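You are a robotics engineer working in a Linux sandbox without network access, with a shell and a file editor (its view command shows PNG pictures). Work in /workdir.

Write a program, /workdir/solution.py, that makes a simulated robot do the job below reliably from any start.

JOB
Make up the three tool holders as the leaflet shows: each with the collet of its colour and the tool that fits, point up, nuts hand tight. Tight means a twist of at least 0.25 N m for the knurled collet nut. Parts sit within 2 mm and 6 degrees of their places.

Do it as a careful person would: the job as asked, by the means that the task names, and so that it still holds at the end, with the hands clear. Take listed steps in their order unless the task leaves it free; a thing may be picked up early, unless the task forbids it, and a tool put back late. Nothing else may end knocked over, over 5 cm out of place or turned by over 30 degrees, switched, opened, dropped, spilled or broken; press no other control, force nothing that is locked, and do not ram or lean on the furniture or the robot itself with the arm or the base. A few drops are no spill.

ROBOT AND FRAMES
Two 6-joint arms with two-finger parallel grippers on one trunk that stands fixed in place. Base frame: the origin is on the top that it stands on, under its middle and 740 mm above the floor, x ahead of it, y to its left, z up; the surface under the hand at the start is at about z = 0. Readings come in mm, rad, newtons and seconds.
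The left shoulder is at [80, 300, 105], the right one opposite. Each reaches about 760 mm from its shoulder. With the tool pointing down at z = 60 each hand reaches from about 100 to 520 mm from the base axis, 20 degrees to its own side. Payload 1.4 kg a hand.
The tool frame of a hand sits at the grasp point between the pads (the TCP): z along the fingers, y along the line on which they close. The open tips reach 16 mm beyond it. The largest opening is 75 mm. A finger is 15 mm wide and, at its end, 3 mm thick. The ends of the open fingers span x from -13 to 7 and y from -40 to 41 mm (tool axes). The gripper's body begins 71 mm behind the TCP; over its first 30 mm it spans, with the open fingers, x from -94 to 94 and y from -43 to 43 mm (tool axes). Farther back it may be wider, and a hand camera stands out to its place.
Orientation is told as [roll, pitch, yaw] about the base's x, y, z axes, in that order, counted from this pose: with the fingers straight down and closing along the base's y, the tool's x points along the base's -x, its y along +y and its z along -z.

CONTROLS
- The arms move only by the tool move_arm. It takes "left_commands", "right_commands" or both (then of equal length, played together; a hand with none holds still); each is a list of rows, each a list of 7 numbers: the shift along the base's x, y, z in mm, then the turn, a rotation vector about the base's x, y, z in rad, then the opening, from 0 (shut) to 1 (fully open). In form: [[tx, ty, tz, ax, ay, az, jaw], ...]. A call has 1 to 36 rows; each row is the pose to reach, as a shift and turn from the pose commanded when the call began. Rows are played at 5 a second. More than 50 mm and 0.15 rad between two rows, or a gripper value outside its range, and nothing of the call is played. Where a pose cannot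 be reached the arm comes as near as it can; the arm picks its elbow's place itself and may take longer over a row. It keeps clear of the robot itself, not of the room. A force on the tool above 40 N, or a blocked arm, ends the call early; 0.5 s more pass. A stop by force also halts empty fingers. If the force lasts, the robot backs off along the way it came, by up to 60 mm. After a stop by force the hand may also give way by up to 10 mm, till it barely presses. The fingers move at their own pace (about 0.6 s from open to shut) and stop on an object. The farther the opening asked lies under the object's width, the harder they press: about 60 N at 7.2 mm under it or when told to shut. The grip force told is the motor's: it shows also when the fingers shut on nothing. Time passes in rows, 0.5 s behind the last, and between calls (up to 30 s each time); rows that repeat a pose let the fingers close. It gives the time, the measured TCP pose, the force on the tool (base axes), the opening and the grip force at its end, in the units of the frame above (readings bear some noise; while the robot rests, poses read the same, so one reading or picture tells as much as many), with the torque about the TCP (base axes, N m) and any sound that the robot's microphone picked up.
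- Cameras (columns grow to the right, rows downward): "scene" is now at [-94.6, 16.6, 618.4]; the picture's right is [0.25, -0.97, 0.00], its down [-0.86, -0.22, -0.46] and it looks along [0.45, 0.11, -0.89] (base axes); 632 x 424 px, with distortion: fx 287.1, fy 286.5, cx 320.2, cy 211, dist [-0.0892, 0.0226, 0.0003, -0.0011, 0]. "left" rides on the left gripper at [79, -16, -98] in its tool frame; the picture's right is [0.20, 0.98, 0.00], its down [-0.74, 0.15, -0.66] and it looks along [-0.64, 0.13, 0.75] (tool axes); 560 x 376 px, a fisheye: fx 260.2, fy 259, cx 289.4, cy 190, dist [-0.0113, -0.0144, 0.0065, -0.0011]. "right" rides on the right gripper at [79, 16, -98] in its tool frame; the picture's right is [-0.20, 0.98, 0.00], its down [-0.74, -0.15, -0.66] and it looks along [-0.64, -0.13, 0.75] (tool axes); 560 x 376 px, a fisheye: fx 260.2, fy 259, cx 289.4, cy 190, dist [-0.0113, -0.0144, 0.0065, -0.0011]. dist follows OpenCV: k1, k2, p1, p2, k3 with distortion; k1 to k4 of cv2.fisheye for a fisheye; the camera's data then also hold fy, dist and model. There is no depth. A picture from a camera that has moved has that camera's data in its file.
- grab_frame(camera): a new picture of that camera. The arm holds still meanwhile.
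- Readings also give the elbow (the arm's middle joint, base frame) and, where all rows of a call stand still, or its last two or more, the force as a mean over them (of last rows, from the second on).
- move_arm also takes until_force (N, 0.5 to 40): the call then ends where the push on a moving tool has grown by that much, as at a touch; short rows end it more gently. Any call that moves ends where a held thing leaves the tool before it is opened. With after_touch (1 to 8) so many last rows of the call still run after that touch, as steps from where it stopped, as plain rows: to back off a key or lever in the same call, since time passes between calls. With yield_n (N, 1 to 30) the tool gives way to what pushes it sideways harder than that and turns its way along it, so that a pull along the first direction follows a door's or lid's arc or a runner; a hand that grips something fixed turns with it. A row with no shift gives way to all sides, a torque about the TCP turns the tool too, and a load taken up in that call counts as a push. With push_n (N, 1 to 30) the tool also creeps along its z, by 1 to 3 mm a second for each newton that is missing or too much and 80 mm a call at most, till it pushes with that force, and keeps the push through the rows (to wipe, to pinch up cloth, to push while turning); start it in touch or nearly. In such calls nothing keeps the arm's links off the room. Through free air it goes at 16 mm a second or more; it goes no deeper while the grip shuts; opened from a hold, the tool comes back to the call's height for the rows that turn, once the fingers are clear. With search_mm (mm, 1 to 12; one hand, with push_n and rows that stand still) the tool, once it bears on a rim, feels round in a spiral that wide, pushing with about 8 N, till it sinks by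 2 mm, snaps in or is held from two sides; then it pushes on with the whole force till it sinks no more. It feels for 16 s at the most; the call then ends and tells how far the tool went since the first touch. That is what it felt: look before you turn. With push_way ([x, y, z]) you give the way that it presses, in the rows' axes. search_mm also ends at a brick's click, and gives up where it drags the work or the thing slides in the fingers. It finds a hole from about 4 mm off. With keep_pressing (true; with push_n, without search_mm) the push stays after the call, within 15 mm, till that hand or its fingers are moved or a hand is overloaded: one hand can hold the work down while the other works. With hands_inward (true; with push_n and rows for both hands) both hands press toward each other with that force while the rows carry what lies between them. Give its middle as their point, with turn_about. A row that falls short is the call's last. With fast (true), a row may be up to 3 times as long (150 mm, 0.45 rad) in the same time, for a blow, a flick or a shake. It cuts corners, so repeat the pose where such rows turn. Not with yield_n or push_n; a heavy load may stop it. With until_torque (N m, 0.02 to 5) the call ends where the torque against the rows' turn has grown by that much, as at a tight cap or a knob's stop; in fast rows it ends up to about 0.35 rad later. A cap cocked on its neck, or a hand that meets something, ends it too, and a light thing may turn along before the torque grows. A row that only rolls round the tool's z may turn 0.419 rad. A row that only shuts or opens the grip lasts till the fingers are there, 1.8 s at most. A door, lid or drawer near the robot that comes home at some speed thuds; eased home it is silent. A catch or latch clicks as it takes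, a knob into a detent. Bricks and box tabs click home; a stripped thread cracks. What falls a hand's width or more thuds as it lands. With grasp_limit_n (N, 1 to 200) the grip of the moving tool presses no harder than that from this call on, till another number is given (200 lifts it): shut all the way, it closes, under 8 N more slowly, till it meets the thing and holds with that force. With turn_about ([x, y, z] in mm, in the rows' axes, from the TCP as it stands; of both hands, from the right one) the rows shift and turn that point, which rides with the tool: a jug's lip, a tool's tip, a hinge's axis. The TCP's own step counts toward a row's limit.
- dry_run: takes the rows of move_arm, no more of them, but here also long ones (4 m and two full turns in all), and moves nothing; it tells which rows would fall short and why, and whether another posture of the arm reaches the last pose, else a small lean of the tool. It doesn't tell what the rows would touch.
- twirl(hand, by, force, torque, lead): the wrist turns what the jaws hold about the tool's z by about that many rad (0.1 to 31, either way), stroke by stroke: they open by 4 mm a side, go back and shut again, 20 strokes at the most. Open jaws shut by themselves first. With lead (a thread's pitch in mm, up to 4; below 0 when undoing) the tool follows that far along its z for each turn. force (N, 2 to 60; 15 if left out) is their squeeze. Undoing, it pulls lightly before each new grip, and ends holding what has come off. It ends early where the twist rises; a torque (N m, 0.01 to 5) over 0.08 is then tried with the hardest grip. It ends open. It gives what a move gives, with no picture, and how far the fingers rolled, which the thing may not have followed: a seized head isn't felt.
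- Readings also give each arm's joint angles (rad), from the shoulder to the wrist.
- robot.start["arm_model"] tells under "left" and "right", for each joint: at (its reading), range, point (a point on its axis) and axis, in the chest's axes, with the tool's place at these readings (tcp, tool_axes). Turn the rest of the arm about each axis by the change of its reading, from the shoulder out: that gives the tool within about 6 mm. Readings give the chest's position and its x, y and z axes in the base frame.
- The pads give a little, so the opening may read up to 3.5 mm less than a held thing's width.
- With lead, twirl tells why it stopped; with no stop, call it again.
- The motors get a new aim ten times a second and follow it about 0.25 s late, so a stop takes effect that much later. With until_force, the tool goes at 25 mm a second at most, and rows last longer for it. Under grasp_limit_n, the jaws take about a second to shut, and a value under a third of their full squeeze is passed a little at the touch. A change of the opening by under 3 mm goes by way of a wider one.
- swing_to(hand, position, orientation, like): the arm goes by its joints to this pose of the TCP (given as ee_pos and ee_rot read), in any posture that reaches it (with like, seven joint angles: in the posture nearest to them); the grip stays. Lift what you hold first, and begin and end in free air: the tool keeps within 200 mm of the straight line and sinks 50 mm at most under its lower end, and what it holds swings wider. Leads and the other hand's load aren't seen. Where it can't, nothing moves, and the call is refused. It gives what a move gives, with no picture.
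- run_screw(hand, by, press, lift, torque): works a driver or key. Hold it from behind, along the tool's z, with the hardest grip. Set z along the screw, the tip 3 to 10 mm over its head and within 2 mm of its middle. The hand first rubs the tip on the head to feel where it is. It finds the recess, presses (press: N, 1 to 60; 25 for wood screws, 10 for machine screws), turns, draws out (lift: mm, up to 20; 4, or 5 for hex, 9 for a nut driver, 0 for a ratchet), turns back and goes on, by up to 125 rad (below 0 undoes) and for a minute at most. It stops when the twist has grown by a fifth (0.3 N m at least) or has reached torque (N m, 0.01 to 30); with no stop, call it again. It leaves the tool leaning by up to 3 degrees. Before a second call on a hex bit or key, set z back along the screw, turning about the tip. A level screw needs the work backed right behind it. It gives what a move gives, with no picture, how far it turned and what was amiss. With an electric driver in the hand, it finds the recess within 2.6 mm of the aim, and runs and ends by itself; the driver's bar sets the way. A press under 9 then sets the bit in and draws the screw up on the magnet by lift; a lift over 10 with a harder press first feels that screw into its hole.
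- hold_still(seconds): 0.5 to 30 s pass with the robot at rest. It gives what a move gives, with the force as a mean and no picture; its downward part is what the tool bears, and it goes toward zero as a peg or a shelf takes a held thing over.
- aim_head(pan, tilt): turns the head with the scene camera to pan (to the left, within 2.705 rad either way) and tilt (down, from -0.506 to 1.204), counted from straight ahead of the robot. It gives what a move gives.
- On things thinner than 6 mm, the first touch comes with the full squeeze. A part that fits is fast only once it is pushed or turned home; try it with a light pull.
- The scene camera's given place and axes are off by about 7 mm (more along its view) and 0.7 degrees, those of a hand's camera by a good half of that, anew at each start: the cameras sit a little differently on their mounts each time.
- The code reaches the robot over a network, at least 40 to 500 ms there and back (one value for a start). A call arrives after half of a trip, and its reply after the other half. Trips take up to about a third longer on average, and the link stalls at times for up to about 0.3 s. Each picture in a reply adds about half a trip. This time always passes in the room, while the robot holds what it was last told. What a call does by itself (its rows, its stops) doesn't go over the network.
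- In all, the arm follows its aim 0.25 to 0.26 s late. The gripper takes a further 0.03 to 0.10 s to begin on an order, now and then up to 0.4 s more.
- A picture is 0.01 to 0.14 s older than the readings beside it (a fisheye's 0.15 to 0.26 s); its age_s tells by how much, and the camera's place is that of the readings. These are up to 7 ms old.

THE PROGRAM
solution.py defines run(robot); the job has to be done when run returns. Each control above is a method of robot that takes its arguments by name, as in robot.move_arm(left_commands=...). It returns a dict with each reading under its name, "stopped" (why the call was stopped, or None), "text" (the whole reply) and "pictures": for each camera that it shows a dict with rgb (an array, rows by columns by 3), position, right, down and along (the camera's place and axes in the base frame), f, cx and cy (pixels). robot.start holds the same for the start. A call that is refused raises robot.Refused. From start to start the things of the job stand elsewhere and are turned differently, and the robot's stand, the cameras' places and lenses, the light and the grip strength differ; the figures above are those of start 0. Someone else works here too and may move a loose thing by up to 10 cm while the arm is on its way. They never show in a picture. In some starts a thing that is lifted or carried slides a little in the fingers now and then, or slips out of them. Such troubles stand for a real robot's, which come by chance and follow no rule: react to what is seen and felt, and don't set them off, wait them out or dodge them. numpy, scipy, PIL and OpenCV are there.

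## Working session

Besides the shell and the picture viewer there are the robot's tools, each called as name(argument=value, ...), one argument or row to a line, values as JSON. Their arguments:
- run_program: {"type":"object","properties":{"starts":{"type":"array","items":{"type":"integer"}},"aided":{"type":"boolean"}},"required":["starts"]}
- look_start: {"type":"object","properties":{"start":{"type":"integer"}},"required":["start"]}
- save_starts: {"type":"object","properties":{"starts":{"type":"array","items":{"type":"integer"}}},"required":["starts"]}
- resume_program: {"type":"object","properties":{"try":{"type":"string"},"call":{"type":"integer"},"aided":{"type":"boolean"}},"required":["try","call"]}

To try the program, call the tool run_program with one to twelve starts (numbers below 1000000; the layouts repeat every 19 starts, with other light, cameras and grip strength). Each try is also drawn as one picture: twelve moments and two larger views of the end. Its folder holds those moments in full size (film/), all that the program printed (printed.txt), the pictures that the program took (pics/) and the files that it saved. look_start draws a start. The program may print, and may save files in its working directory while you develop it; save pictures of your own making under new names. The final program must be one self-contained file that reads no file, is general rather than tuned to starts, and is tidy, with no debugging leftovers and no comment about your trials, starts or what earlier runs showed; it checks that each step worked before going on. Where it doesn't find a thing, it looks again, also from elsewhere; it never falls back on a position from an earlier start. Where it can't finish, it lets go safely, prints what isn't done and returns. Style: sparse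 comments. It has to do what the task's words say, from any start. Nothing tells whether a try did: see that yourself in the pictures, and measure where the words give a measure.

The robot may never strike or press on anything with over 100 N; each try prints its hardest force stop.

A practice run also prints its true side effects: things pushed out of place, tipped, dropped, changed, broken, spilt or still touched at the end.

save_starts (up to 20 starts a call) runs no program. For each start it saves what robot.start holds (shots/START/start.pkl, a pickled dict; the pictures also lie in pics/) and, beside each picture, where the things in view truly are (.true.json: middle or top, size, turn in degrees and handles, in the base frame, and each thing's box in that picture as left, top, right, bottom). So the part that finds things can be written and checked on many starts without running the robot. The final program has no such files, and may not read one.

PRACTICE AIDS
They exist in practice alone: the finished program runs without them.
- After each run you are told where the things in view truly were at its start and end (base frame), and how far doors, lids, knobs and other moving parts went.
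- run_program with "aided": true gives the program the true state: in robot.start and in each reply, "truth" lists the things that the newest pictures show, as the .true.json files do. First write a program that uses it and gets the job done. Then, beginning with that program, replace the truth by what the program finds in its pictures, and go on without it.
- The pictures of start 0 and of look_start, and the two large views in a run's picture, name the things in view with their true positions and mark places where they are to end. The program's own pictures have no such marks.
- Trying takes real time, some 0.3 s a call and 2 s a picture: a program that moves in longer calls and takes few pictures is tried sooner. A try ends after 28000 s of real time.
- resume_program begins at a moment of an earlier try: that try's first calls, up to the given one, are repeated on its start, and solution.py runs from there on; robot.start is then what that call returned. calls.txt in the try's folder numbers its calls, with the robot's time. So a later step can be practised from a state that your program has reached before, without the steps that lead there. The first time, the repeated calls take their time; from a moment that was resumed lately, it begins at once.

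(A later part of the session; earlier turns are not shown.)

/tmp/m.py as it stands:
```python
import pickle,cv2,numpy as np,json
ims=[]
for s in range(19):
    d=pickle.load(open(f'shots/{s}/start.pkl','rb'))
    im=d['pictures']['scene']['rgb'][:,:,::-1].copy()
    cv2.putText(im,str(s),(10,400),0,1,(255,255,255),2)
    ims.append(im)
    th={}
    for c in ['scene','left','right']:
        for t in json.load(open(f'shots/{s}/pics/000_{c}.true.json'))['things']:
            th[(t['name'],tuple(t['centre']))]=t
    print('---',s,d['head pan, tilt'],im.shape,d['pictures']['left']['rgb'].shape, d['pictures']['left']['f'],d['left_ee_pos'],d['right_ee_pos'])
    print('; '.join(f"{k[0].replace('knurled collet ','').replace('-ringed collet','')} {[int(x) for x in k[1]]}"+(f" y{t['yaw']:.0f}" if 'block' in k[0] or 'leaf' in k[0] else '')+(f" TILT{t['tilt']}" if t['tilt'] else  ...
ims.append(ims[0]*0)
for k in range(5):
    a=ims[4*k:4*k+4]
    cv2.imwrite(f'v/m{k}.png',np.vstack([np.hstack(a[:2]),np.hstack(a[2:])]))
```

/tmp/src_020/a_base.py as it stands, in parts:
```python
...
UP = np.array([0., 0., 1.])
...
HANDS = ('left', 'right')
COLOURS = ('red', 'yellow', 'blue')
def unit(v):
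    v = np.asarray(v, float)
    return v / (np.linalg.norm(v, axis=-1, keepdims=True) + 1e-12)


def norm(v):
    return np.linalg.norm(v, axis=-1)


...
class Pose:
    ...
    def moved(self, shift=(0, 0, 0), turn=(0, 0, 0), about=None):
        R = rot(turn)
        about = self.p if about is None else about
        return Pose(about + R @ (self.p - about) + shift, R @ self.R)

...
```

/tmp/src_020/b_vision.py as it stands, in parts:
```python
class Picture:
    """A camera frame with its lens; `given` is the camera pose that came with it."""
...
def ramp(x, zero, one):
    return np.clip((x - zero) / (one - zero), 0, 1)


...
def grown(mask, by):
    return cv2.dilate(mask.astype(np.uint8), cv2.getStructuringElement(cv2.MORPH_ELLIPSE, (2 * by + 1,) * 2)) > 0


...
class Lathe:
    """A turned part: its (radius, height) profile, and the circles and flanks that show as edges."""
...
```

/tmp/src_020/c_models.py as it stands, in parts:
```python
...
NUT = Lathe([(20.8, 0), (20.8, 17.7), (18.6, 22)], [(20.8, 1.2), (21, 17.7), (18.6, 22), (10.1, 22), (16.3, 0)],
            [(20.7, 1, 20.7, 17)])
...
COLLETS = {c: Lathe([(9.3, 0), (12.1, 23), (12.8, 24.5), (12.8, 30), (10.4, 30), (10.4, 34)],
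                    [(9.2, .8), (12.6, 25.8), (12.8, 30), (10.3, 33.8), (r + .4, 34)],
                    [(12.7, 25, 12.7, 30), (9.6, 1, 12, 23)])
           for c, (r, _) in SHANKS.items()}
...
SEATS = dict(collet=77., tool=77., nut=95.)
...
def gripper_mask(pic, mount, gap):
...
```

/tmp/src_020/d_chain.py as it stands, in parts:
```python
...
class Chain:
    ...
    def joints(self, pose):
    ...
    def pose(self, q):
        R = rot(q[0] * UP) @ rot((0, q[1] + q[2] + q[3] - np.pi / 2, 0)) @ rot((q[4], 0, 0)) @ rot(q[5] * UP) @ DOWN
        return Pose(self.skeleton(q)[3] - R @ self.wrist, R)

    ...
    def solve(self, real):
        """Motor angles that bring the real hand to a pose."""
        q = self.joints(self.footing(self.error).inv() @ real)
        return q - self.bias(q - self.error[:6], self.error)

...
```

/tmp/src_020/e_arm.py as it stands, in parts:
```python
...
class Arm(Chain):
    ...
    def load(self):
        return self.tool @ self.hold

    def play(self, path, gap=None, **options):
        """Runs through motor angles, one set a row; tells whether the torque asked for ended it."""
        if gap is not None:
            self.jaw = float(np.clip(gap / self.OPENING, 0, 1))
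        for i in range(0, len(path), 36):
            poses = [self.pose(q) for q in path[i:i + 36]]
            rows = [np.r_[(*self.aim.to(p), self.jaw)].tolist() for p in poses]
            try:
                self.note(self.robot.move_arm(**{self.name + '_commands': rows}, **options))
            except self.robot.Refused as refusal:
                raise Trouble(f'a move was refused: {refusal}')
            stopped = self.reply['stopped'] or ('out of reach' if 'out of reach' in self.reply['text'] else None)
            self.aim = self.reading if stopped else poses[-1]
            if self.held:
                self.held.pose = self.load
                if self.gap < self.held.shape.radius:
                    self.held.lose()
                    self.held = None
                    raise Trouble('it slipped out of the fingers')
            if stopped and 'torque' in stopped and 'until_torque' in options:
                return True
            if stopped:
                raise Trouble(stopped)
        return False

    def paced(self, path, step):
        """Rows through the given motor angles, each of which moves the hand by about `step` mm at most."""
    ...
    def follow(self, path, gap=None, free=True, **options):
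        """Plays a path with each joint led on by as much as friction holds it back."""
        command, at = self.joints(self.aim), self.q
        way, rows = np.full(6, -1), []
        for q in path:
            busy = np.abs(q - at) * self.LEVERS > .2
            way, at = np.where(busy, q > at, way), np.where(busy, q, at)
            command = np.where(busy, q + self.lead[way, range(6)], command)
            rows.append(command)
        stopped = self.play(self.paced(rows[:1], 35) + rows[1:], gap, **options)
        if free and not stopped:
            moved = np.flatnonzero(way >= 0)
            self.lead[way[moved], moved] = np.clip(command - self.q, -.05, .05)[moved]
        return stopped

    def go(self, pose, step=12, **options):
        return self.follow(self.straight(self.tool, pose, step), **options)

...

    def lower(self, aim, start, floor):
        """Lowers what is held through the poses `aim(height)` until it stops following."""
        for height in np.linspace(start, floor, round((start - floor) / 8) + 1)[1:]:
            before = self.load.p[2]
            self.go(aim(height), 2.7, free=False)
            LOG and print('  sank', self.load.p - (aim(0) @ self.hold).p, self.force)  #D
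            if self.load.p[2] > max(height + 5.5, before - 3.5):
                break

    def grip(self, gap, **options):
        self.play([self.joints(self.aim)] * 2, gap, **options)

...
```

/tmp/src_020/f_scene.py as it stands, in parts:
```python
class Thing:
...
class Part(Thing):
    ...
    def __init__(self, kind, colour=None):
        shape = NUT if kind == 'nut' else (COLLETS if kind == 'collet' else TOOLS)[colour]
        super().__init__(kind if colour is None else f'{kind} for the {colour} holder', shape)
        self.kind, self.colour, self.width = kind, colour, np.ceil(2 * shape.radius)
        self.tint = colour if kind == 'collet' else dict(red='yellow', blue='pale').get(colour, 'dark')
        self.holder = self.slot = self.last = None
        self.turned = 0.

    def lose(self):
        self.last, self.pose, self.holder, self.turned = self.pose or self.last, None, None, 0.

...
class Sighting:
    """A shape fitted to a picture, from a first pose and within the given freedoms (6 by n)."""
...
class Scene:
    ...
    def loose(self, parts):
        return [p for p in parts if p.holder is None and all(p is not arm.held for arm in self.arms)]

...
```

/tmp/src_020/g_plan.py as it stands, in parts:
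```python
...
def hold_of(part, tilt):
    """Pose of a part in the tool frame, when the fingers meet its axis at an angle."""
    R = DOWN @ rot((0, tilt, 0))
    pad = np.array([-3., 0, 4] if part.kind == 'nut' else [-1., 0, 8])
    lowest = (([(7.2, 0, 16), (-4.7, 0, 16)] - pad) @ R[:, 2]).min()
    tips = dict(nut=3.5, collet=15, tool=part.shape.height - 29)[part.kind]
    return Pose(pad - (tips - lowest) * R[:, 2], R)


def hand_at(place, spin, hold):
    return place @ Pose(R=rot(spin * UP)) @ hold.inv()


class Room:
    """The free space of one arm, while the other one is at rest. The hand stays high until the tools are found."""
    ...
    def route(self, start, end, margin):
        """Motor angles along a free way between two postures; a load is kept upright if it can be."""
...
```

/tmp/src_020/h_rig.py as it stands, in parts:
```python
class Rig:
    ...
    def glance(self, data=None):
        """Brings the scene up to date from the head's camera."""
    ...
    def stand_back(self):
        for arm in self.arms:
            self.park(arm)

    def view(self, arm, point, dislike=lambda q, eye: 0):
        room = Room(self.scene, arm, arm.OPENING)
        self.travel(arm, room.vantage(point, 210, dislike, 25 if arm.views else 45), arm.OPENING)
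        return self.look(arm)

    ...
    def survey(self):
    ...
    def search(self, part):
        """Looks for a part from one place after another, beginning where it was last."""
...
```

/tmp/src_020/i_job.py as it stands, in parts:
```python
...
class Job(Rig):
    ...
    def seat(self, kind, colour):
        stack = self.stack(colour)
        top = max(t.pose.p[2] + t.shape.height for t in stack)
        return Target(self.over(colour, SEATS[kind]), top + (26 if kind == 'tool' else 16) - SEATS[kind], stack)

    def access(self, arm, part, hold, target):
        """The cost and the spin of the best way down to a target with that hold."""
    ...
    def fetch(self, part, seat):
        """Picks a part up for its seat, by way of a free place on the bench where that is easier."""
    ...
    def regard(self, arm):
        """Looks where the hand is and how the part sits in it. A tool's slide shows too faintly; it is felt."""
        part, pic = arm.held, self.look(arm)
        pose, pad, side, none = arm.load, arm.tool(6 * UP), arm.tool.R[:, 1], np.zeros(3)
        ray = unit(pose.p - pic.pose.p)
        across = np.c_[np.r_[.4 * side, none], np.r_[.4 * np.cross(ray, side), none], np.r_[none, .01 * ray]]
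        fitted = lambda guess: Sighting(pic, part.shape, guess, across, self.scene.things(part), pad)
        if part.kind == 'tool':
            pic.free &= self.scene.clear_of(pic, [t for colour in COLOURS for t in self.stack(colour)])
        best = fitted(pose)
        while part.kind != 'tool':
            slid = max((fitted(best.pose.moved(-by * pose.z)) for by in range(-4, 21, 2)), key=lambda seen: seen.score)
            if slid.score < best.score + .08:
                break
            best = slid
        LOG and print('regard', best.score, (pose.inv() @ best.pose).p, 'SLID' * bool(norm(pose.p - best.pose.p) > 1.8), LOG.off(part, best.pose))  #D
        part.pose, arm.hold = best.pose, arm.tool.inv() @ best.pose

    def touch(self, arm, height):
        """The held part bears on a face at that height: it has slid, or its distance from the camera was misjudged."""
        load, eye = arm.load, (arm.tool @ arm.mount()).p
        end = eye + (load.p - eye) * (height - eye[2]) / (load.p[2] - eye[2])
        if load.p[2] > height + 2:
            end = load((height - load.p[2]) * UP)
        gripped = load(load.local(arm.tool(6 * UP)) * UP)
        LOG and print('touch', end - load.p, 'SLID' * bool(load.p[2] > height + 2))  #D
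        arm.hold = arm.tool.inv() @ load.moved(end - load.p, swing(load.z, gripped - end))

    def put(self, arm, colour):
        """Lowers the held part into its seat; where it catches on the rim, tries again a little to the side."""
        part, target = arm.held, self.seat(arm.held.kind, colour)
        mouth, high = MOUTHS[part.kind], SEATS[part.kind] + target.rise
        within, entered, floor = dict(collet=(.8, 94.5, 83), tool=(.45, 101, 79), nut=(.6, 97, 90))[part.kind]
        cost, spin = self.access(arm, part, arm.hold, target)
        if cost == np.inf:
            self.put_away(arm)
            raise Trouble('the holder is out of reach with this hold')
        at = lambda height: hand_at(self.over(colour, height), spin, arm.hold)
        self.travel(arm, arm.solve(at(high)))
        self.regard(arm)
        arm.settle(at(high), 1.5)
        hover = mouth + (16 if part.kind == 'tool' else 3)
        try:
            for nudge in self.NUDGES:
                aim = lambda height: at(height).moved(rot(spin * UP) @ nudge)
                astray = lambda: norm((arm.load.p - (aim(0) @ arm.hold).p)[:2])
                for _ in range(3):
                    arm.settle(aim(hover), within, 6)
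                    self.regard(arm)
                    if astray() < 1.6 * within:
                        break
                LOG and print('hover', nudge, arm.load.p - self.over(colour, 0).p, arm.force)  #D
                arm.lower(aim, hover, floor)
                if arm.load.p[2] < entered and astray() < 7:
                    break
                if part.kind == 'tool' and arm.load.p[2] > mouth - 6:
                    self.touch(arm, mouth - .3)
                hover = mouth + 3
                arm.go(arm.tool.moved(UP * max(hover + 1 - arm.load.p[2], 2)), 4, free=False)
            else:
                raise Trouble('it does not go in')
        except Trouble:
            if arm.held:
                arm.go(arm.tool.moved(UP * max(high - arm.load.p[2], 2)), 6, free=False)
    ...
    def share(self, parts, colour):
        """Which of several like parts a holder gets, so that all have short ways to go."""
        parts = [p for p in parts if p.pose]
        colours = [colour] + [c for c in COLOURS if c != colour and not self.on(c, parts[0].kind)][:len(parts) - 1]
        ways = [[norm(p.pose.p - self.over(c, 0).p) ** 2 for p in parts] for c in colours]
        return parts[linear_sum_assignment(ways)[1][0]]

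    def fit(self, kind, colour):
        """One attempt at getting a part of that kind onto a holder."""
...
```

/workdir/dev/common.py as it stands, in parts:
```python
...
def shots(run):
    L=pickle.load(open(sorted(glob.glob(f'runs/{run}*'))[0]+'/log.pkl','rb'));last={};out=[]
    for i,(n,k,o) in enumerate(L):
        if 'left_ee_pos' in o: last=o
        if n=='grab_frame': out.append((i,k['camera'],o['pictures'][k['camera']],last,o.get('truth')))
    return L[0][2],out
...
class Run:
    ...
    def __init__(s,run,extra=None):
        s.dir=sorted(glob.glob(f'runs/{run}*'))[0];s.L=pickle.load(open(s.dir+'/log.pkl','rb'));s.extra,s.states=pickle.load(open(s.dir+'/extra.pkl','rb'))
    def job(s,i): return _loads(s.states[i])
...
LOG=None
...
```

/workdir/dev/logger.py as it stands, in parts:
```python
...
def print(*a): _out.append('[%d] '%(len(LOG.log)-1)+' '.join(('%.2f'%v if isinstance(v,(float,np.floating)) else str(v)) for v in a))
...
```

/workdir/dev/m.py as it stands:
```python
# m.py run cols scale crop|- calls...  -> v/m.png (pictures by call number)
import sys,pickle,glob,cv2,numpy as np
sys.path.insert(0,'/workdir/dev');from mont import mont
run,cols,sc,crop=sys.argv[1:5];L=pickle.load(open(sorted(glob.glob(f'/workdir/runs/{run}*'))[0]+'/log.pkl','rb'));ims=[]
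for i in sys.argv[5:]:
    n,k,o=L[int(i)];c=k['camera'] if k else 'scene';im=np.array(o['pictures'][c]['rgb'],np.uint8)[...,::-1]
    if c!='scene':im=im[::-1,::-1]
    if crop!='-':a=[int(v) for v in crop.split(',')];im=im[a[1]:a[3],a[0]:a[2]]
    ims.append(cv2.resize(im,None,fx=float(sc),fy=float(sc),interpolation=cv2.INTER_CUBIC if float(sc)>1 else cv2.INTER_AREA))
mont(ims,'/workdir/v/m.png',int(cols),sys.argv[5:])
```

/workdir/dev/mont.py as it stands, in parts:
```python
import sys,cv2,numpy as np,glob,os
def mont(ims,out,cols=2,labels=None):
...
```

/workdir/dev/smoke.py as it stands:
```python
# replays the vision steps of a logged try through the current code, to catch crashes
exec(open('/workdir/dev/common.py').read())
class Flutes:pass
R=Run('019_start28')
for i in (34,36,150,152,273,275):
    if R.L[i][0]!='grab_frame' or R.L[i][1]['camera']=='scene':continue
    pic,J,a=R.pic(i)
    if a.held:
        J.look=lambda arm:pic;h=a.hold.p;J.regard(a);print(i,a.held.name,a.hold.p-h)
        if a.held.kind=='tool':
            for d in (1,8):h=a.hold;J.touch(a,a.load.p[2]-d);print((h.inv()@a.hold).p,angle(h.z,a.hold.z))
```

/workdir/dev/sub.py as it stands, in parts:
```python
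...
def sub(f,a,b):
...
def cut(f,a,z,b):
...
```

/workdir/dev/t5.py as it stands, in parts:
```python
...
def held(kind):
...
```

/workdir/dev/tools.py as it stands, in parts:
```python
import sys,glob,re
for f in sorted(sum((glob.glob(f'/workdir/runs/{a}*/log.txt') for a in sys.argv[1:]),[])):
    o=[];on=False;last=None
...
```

View /workdir/v/m1.png

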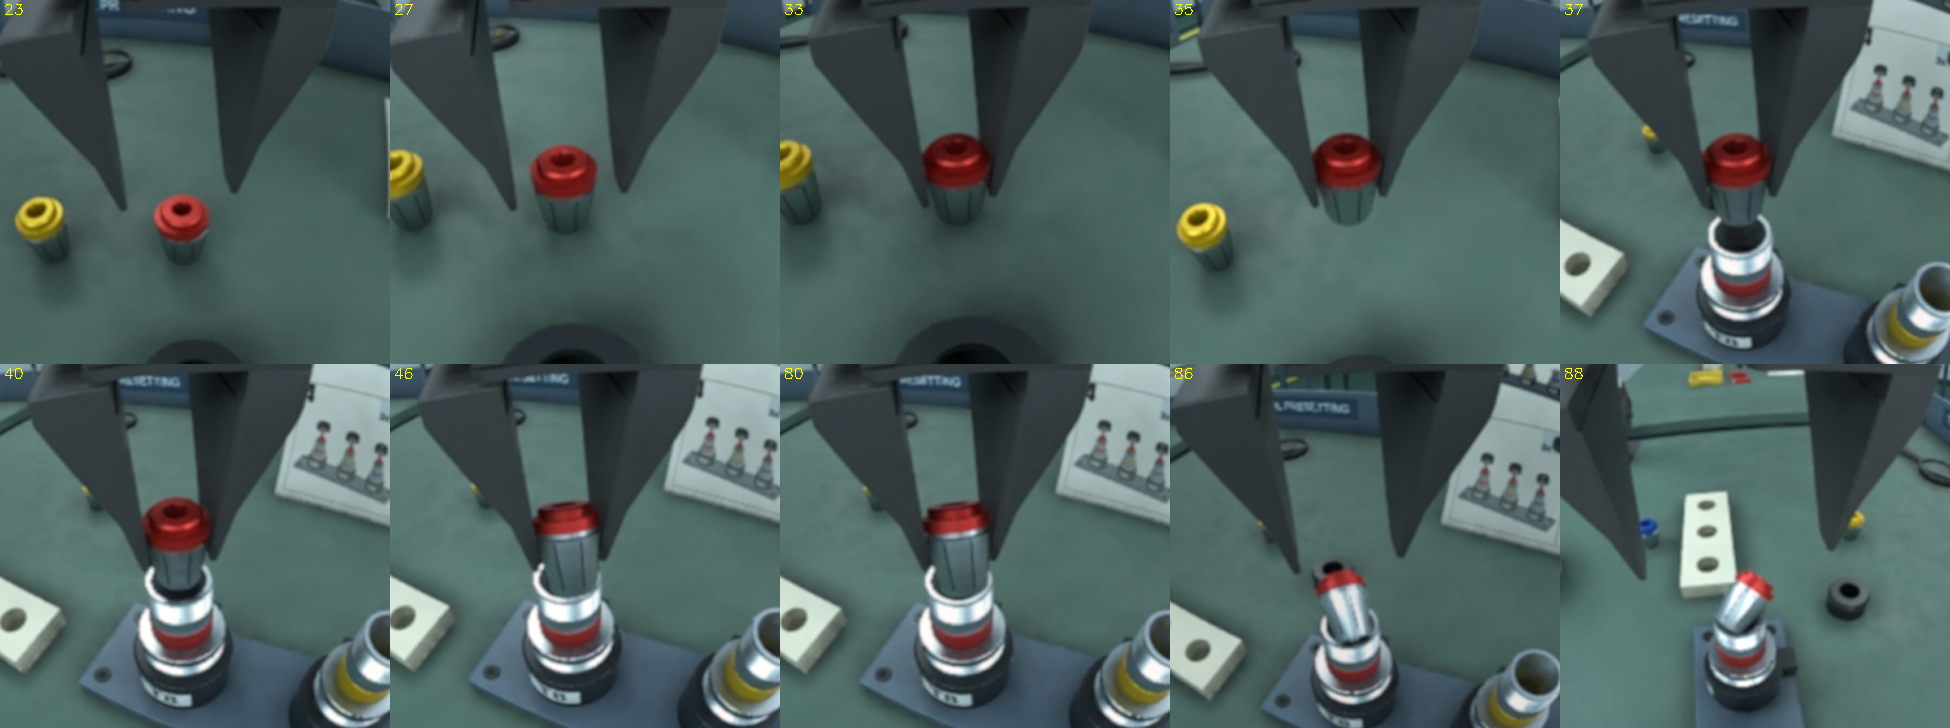

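View /workdir/v/m.png

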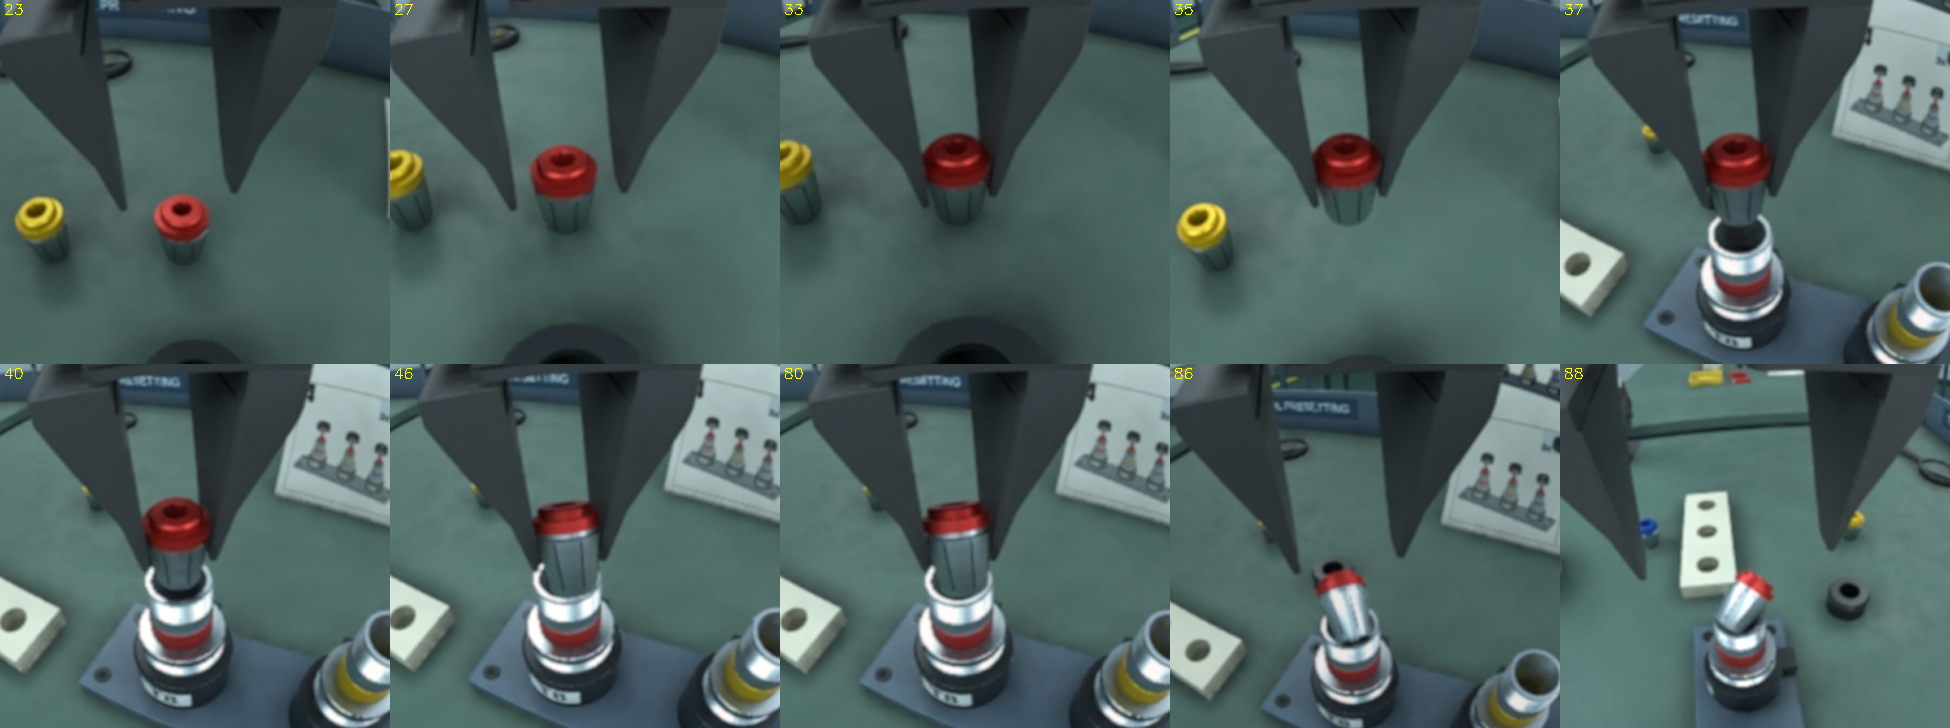

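```bash
cd /workdir; cat > dev/t12.py <<'E'
exec(open('/workdir/dev/common.py').read())
E=[]
for d in sorted(glob.glob('runs/018*')+glob.glob('runs/020*')):
    R=Run.__new__(Run);R.L=pickle.load(open(d+'/log.pkl','rb'));R.extra,R.states=pickle.load(open(d+'/extra.pkl','rb'))
    looks={int(l[1:].split(']')[0]):int(l.split()[3]) for l in open(d+'/log.txt') if '] look ' in l};cur=None
    for i in looks:
        if i not in R.states:continue
        J=R.job(i);c=R.L[i][1]['camera'];a=J.arms[HANDS.index(c)]
        if not a.held or a.held.kind=='tool':cur=None;continue
        if cur is None:cur=dict(name=d[5:],kind=a.held.kind,colour=a.held.colour,count=looks[i],place=a.load.p-a.base,shots=[]);E.append(cur)
        if len(cur['shots'])<4:cur['shots'].append((i,R.L[i][2]['pictures'][c],(a.mount().p,a.mount().R),(a.hold.p,a.hold.R),a.gap))
pickle.dump(E,open('/tmp/ep2.pkl','wb'))
E
python3 dev/t12.py; cat > dev/t13.py <<'E'
exec(open('/workdir/dev/common.py').read())
E=pickle.load(open('/tmp/ep2.pkl','rb'));out=[]
for e in E:
    shape=NUT if e['kind']=='nut' else COLLETS[e['colour']];ds=[];sc=[]
    for i,data,mount,hold,gap in e['shots']:
        pic=Picture(data);pic.pose=Pose(*mount);pose=Pose(*hold);pic.free[grown(gripper_mask(pic,pic.pose,gap),3)]=0
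        ray=unit(pose(UP*20)-pic.pose.p);side=np.array([0,1.,0]);none=np.zeros(3)
        F=np.c_[np.r_[.4*side,none],np.r_[.4*np.cross(ray,side),none],np.r_[none,.01*ray],np.r_[5*ray,none]]
        s=Sighting(pic,shape,pose,F);ds.append(5*s.fit.x[3]);sc.append(s.score)
    out.append((e['kind'],e['count']>80,e['colour'] or '',e['name'],np.array(ds),np.array(sc),int(norm(e['place'][:2]))))
for k in ('collet','nut'):
    for c in (COLOURS if k=='collet' else ['']):
        A=np.array([o[4] for o in out if o[0]==k and o[1] and o[2]==c and len(o[4])==4]);print(k,c,len(A),A.mean(0),A.std(0),np.abs(A-A.mean(0)).max(0),A.mean(1).std())
    for o in out:
        if o[0]==k and not o[1]:print(*o[2:])
E
python3 dev/t13.py; grep -h sank runs/020*/log.txt | tr -d '[]' | awk '$5>113{print $8}' | sort -n | awk '{a[NR]=$1}END{print NR,a[1],a[int(NR/2)],a[int(NR*.95)],a[NR]}'
```

```text
collet red 16 [1.63 1.82 1.2  1.06] [1.65 1.41 1.39 1.45] [4.94 3.57 3.69 3.84] 1.440780483514328
collet yellow 13 [1.56 2.06 1.07 1.23] [0.99 1.08 0.73 0.89] [2.11 2.57 1.76 2.27] 0.7992759992910641
collet blue 13 [1.79 2.12 1.28 1.29] [1.05 1.28 1.44 1.28] [2.13 2.69 3.19 2.97] 1.1855698290595384
blue 018_start11 [0.55 0.37 1.34 0.21] [0.55 0.63 0.62 0.59] 332
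red 018_start14 [ 2.49  1.49 -0.75 -0.6 ] [0.49 0.54 0.6  0.6 ] 363
blue 018_start14 [ 0.11  1.    0.04 -0.06] [0.52 0.61 0.59 0.55] 467
blue 018_start16 [0.72 0.55 1.19 1.4 ] [0.56 0.57 0.62 0.61] 613
yellow 018_start17 [1.29 1.19 1.29 0.72] [0.6  0.72 0.75 0.64] 541
red 018_start18 [2.79 2.89 2.51 1.73] [0.61 0.6  0.64 0.65] 271
yellow 018_start23 [-0.27  0.44 -0.36 -0.49] [0.59 0.66 0.71 0.75] 386
red 018_start28 [-2.02 -0.95 -1.7  -1.3 ] [0.62 0.68 0.67 0.63] 115
yellow 018_start34 [-0.15 -0.58 -0.3  -1.12] [0.58 0.65 0.68 0.71] 331
blue 018_start34 [-0.56  2.6   0.71  0.21] [0.56 0.48 0.6  0.58] 404
red 018_start44 [-1.38 -0.59 -0.94 -2.  ] [0.59 0.63 0.64 0.65] 527
yellow 018_start44 [1.52 1.42 1.39 1.83] [0.61 0.65 0.59 0.61] 477
yellow 018_start5 [0.76] [0.67] 169
yellow 018_start5 [ 1.09  1.21 -0.7   0.07] [0.7  0.69 0.7  0.65] 167
blue 018_start5 [-0.1  -0.57 -0.81 -0.55] [0.64 0.61 0.69 0.66] 276
yellow 020_start20 [ 0.25 -1.2  -0.49 -0.45] [0.59 0.63 0.64 0.66] 442
blue 020_start30 [-1.   -1.09 -0.71 -2.07] [0.54 0.58 0.58 0.61] 330
blue 020_start35 [0.55 0.35 0.1  1.27] [0.57 0.55 0.59 0.6 ] 590
yellow 020_start36 [ 1.24  1.25  0.68 -0.17] [0.55 0.57 0.58 0.57] 530
red 020_start37 [2.66 2.93 2.31 1.58] [0.51 0.59 0.6  0.64] 272
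yellow 020_start42 [ 0.57  0.76  1.15 -0.17] [0.58 0.59 0.68 0.71] 367
red 020_start47 [-0.67 -1.13 -1.09 -1.03] [0.58 0.64 0.61 0.59] 104
yellow 020_start5 [1.54 1.43 0.04 0.74] [0.69 0.71 0.69 0.63] 168
blue 020_start5 [-0.07  0.83  0.2  -0.01] [0.67 0.68 0.68 0.66] 277
blue 020_start52 [3.47 3.94 3.42 1.75] [0.65 0.66 0.67 0.62] 454
yellow 020_start53 [ 0.52  0.36 -1.11 -1.15] [0.66 0.71 0.7  0.71] 323
blue 020_start53 [ 1.64  0.19 -0.94 -0.82] [0.58 0.56 0.62 0.61] 396
red 020_start63 [-0.53 -0.04 -2.11 -2.48] [0.44 0.55 0.55 0.59] 450
yellow 020_start63 [1.53 2.67 3.69 2.93] [0.52 0.61 0.47 0.44] 461
blue 020_start8 [-0.18 -0.4  -0.33  0.51] [0.6  0.67 0.69 0.62] 326
nut  20 [-0.17  0.05  0.29  0.43] [0.51 0.51 0.48 0.55] [1.45 1.33 1.06 1.02] 0.4528752827450463
 020_start20 [-0.04  0.1   0.11  0.18] [0.75 0.72 0.72 0.69] 299
 020_start20 [0.06 0.16] [0.77 0.76] 468
 020_start20 [ 0.01  0.09 -0.01  0.11] [0.77 0.78 0.77 0.68] 445
 020_start36 [0.08 0.25 1.32 1.47] [0.75 0.73 0.67 0.63] 201
 020_start36 [-0.25  0.35  0.62  0.98] [0.81 0.77 0.74 0.64] 325
 020_start37 [0.81 1.02 0.96 1.02] [0.66 0.68 0.69 0.68] 418
 020_start42 [-0.25  0.04 -0.24  0.02] [0.81 0.78 0.72 0.67] 253
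 020_start47 [0.13 0.28 0.21 0.2 ] [0.77 0.77 0.83 0.75] 357
 020_start5 [0.35 0.39 0.1  0.44] [0.8  0.78 0.77 0.72] 376
 020_start5 [-0.68 -0.4   0.1   0.39] [0.74 0.72 0.7  0.62] 453
 020_start53 [0.33 0.54 0.62 1.4 ] [0.79 0.78 0.71 0.65] 357
 020_start63 [1.55 1.72 0.99 0.96] [0.59 0.6  0.65 0.61] 271
 020_start8 [ 0.22  0.35 -0.08  0.98] [0.71 0.76 0.75 0.71] 378
 020_start8 [-0.05  0.11  0.    0.38] [0.79 0.79 0.71 0.74] 457
 020_start8 [-1.06 -0.68 -1.26 -0.11] [0.77 0.78 0.76 0.66] 384
37 -0.3 0.9 2.4 2.9
```

```bash
cd /workdir; python3 dev/m.py 020_start35 3 1 - 21 31 33 35 38 42
```

```text
(no output)
```

View /workdir/v/m.png

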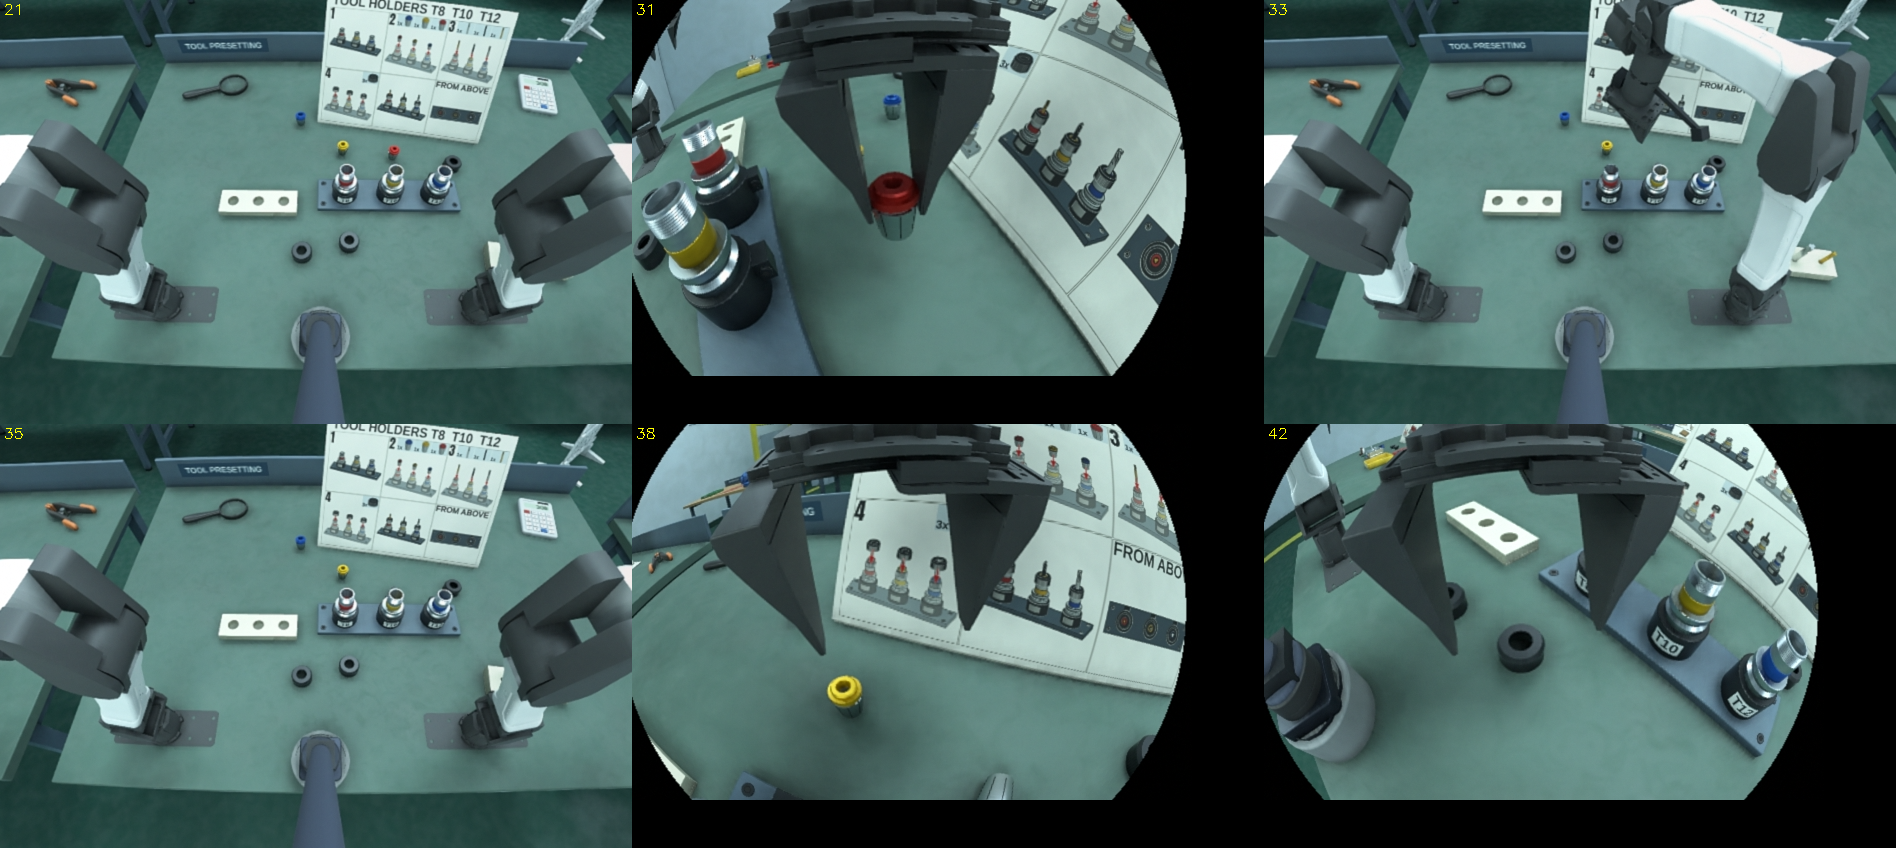

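```bash
cd /workdir; cat > /tmp/e.py <<'E'
import sys;sys.path.insert(0,'/workdir/dev')
from sub import *
sub('g_plan.py','collet=15','collet=17')
cut('e_arm.py','''    def lower(self''','''    def grip(self''','''    def lower(self, aim, start, floor, step, push=15):
        """Lowers what is held through the poses `aim(height)`; tells whether it got there without being held up."""
        for height in np.linspace(start, floor, max(round((start - floor) / step), 1) + 1)[1:]:
            before = self.load.p[2]
            self.go(aim(height), 2.7, free=False)
            LOG and print('  sank', self.load.p - (aim(0) @ self.hold).p, self.force)  #D
            if self.force[2] > push or self.load.p[2] > max(height + 5.5, before - .45 * step):
                return False
        return True

''')
sub('i_job.py','collet=(.8, 94.5, 83)','collet=(.8, 91, 81)')
sub('i_job.py','''            for nudge in self.NUDGES:''','''            for attempt, nudge in enumerate(self.NUDGES):''')
sub('i_job.py','''                arm.lower(aim, hover, floor)
''','''                if part.kind != 'collet':
                    arm.lower(aim, hover, floor, 8)
                elif arm.lower(aim, hover, entered, 3, 4 + attempt / 2):  # pressed on the rim, it would swing
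                    arm.lower(aim, entered, floor, 8)
''')
sub('i_job.py','''                if part.kind == 'tool' and arm.load.p[2] > mouth - 6:''','''                if part.kind != 'nut' and arm.load.p[2] > mouth - 6 and astray() < 4:''')
sub('i_job.py','''        if load.p[2] > height + 2:
            end =''','''        if arm.held.kind == 'tool' and load.p[2] > height + 2:
            end =''')
cut('i_job.py','''            slid = max((fitted''','''        LOG and print('regard''','''            guesses = [best.pose.moved(-by * best.pose.z) for by in range(-4, 21, 2)]
            guesses += [best.pose.moved(turn=by * side, about=best.pose(UP * part.waist))
                        for by in np.arange(-.8, .81, .1) if best.score < .4]
            other = max(map(fitted, guesses), key=lambda seen: seen.score)
            if other.score < best.score + .08:
                break
            best = other
''')
sub('f_scene.py','''        self.holder = self.slot = self.last = None
''','''        self.waist = dict(collet=27, tool=shape.height / 2, nut=9)[kind]
        self.holder = self.slot = self.last = None
''')
sub('e_arm.py','''        for i in range(0, len(path), 36):''','''        path = self.paced(path[:1], 40) + path[1:]
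        for i in range(0, len(path), 36):''')
sub('e_arm.py','self.play(self.paced(rows[:1], 35) + rows[1:], gap','self.play(rows, gap')
E
python3 /tmp/e.py; cat > dev/x_drop.py <<'E'

def _run(robot):
    job=Job(robot);job.survey();S=job.scene;rng=np.random.default_rng(int(abs(robot.start['left_ee_pos'][2]*1000+robot.start['right_ee_pos'][0]*10)))
    steps=list(product(SEATS,COLOURS));rng.shuffle(steps)
    for kind,c in steps:
        kind,c=str(kind),str(c)
        try:
            parts=[p for p in S.loose(dict(collet=[S.collets[c]],tool=[S.tools[c]],nut=S.nuts)[kind])]
            if not any(p.pose for p in parts):job.search(parts[0])
            part=job.share(parts,c);t=job.seat(kind,c)
            for _ in range(3):
                if not any(a.held for a in job.arms) and part.pose:
                    with suppress(Trouble):job.fetch(part,t)
            if not any(a.held for a in job.arms):continue
            arm,=[a for a in job.arms if a.held];spin=job.access(arm,part,arm.hold,t)[1]
            q=arm.solve(hand_at(t.pose.moved(t.rise*UP),spin,arm.hold))
            path=arm.paced(Room(S,arm,arm.gap).route(arm.joints(arm.aim),q,25),28)
            path=path[:1+int(rng.random()*.7*len(path))];arm.held=None;arm.play(path);part.pose=arm.load;arm.grip(part.width+16)
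            part.lose();part.holder='gone';job.stand_back();job.glance();n0=len(LOG.log)-1
            name='nut' if kind=='nut' else c+'-r' if kind=='collet' else dict(red='thin',yellow='drill',blue='thick')[c]
            def find():
                T=[t for t in LOG.truth if name in t['name']]
                if kind=='nut':
                    F=np.array([t for t in robot.start['truth'] if 'magn' in t['name']][0]['centre'])*(1,1,0)-(360,460,0)
                    K=[p.pose.p for p in S.nuts if p.pose]+[j.pose.p for j in S.fixed if j.name=='junknut']
                    T=[t for t in T if all(norm((S.fixture(np.array(t['centre'])-F)-k)[:2])>15 for k in K)]
                return T[0] if T else None
            F=np.array([t for t in robot.start['truth'] if 'magn' in t['name']][0]['centre'])*(1,1,0)-(360,460,0)
            T=find()
            with suppress(Trouble):job.view(arm,part.last.p*(1,1,0)+15*UP)
            T=find() or T
            if T:
                p=S.fixture(np.array(T['centre'])-F);eyes=[];a=min(job.arms,key=lambda a:norm(a.base-p))
                for _ in range(2):
                    with suppress(Trouble):eyes.append(job.view(a,p+rng.normal(size=3)*(10,10,0),lambda q,eye:sum(ramp(norm(eye-e),150,0) for e in eyes)).pose.p)
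                r=45 if kind=='tool' else 22
                S.fixed.append(Thing('junk'+kind,Lathe([(r,0),(r,12 if kind=='tool' else 30)],[],[]),Pose(p*(1,1,0))))
            LOG.extra.append((kind,c,n0,len(LOG.log)-1,part.last.p,T,F))
        except Trouble as e:print('TROUBLE',kind,c,e)
E
dev/build.sh dev/x_drop.py; python3 dev/smoke.py | tail -2; grep -B1 "slipped" runs/020_start20/log.txt | cut -c1-80; dev/p 020_start20 359 364 | cut -c1-80
```

```text
273 nut [-0.   -0.01 -0.  ]
275 nut [-0.  0. -0.]
[363]   > stopped in row 7 (left hand): the held thing left the tool; the comman
[363] TROUBLE nut yellow it slipped out of the fingers
[360] look 0.00 0 [0. 0. 0.] [0. 0. 0.]
[360] measure nut 0.77 [-0.65  0.63 -0.26] 
[362] look 0.00 0 [0. 0. 0.] [0. 0. 0.]
[362] regard 0.76 [-0.01  0.03 -0.01]  
[363]   > stopped in row 7 (left hand): the held thing left the tool; the comman
[363] TROUBLE nut yellow it slipped out of the fingers
[364] glance 0.76 310 [-1.4  0.2 -8.9] [ 0.3 -0.2  0. ]
[364] PLAN nut 0.48 left 0.50 -0.21 [502.22 235.98   0.08] None
```

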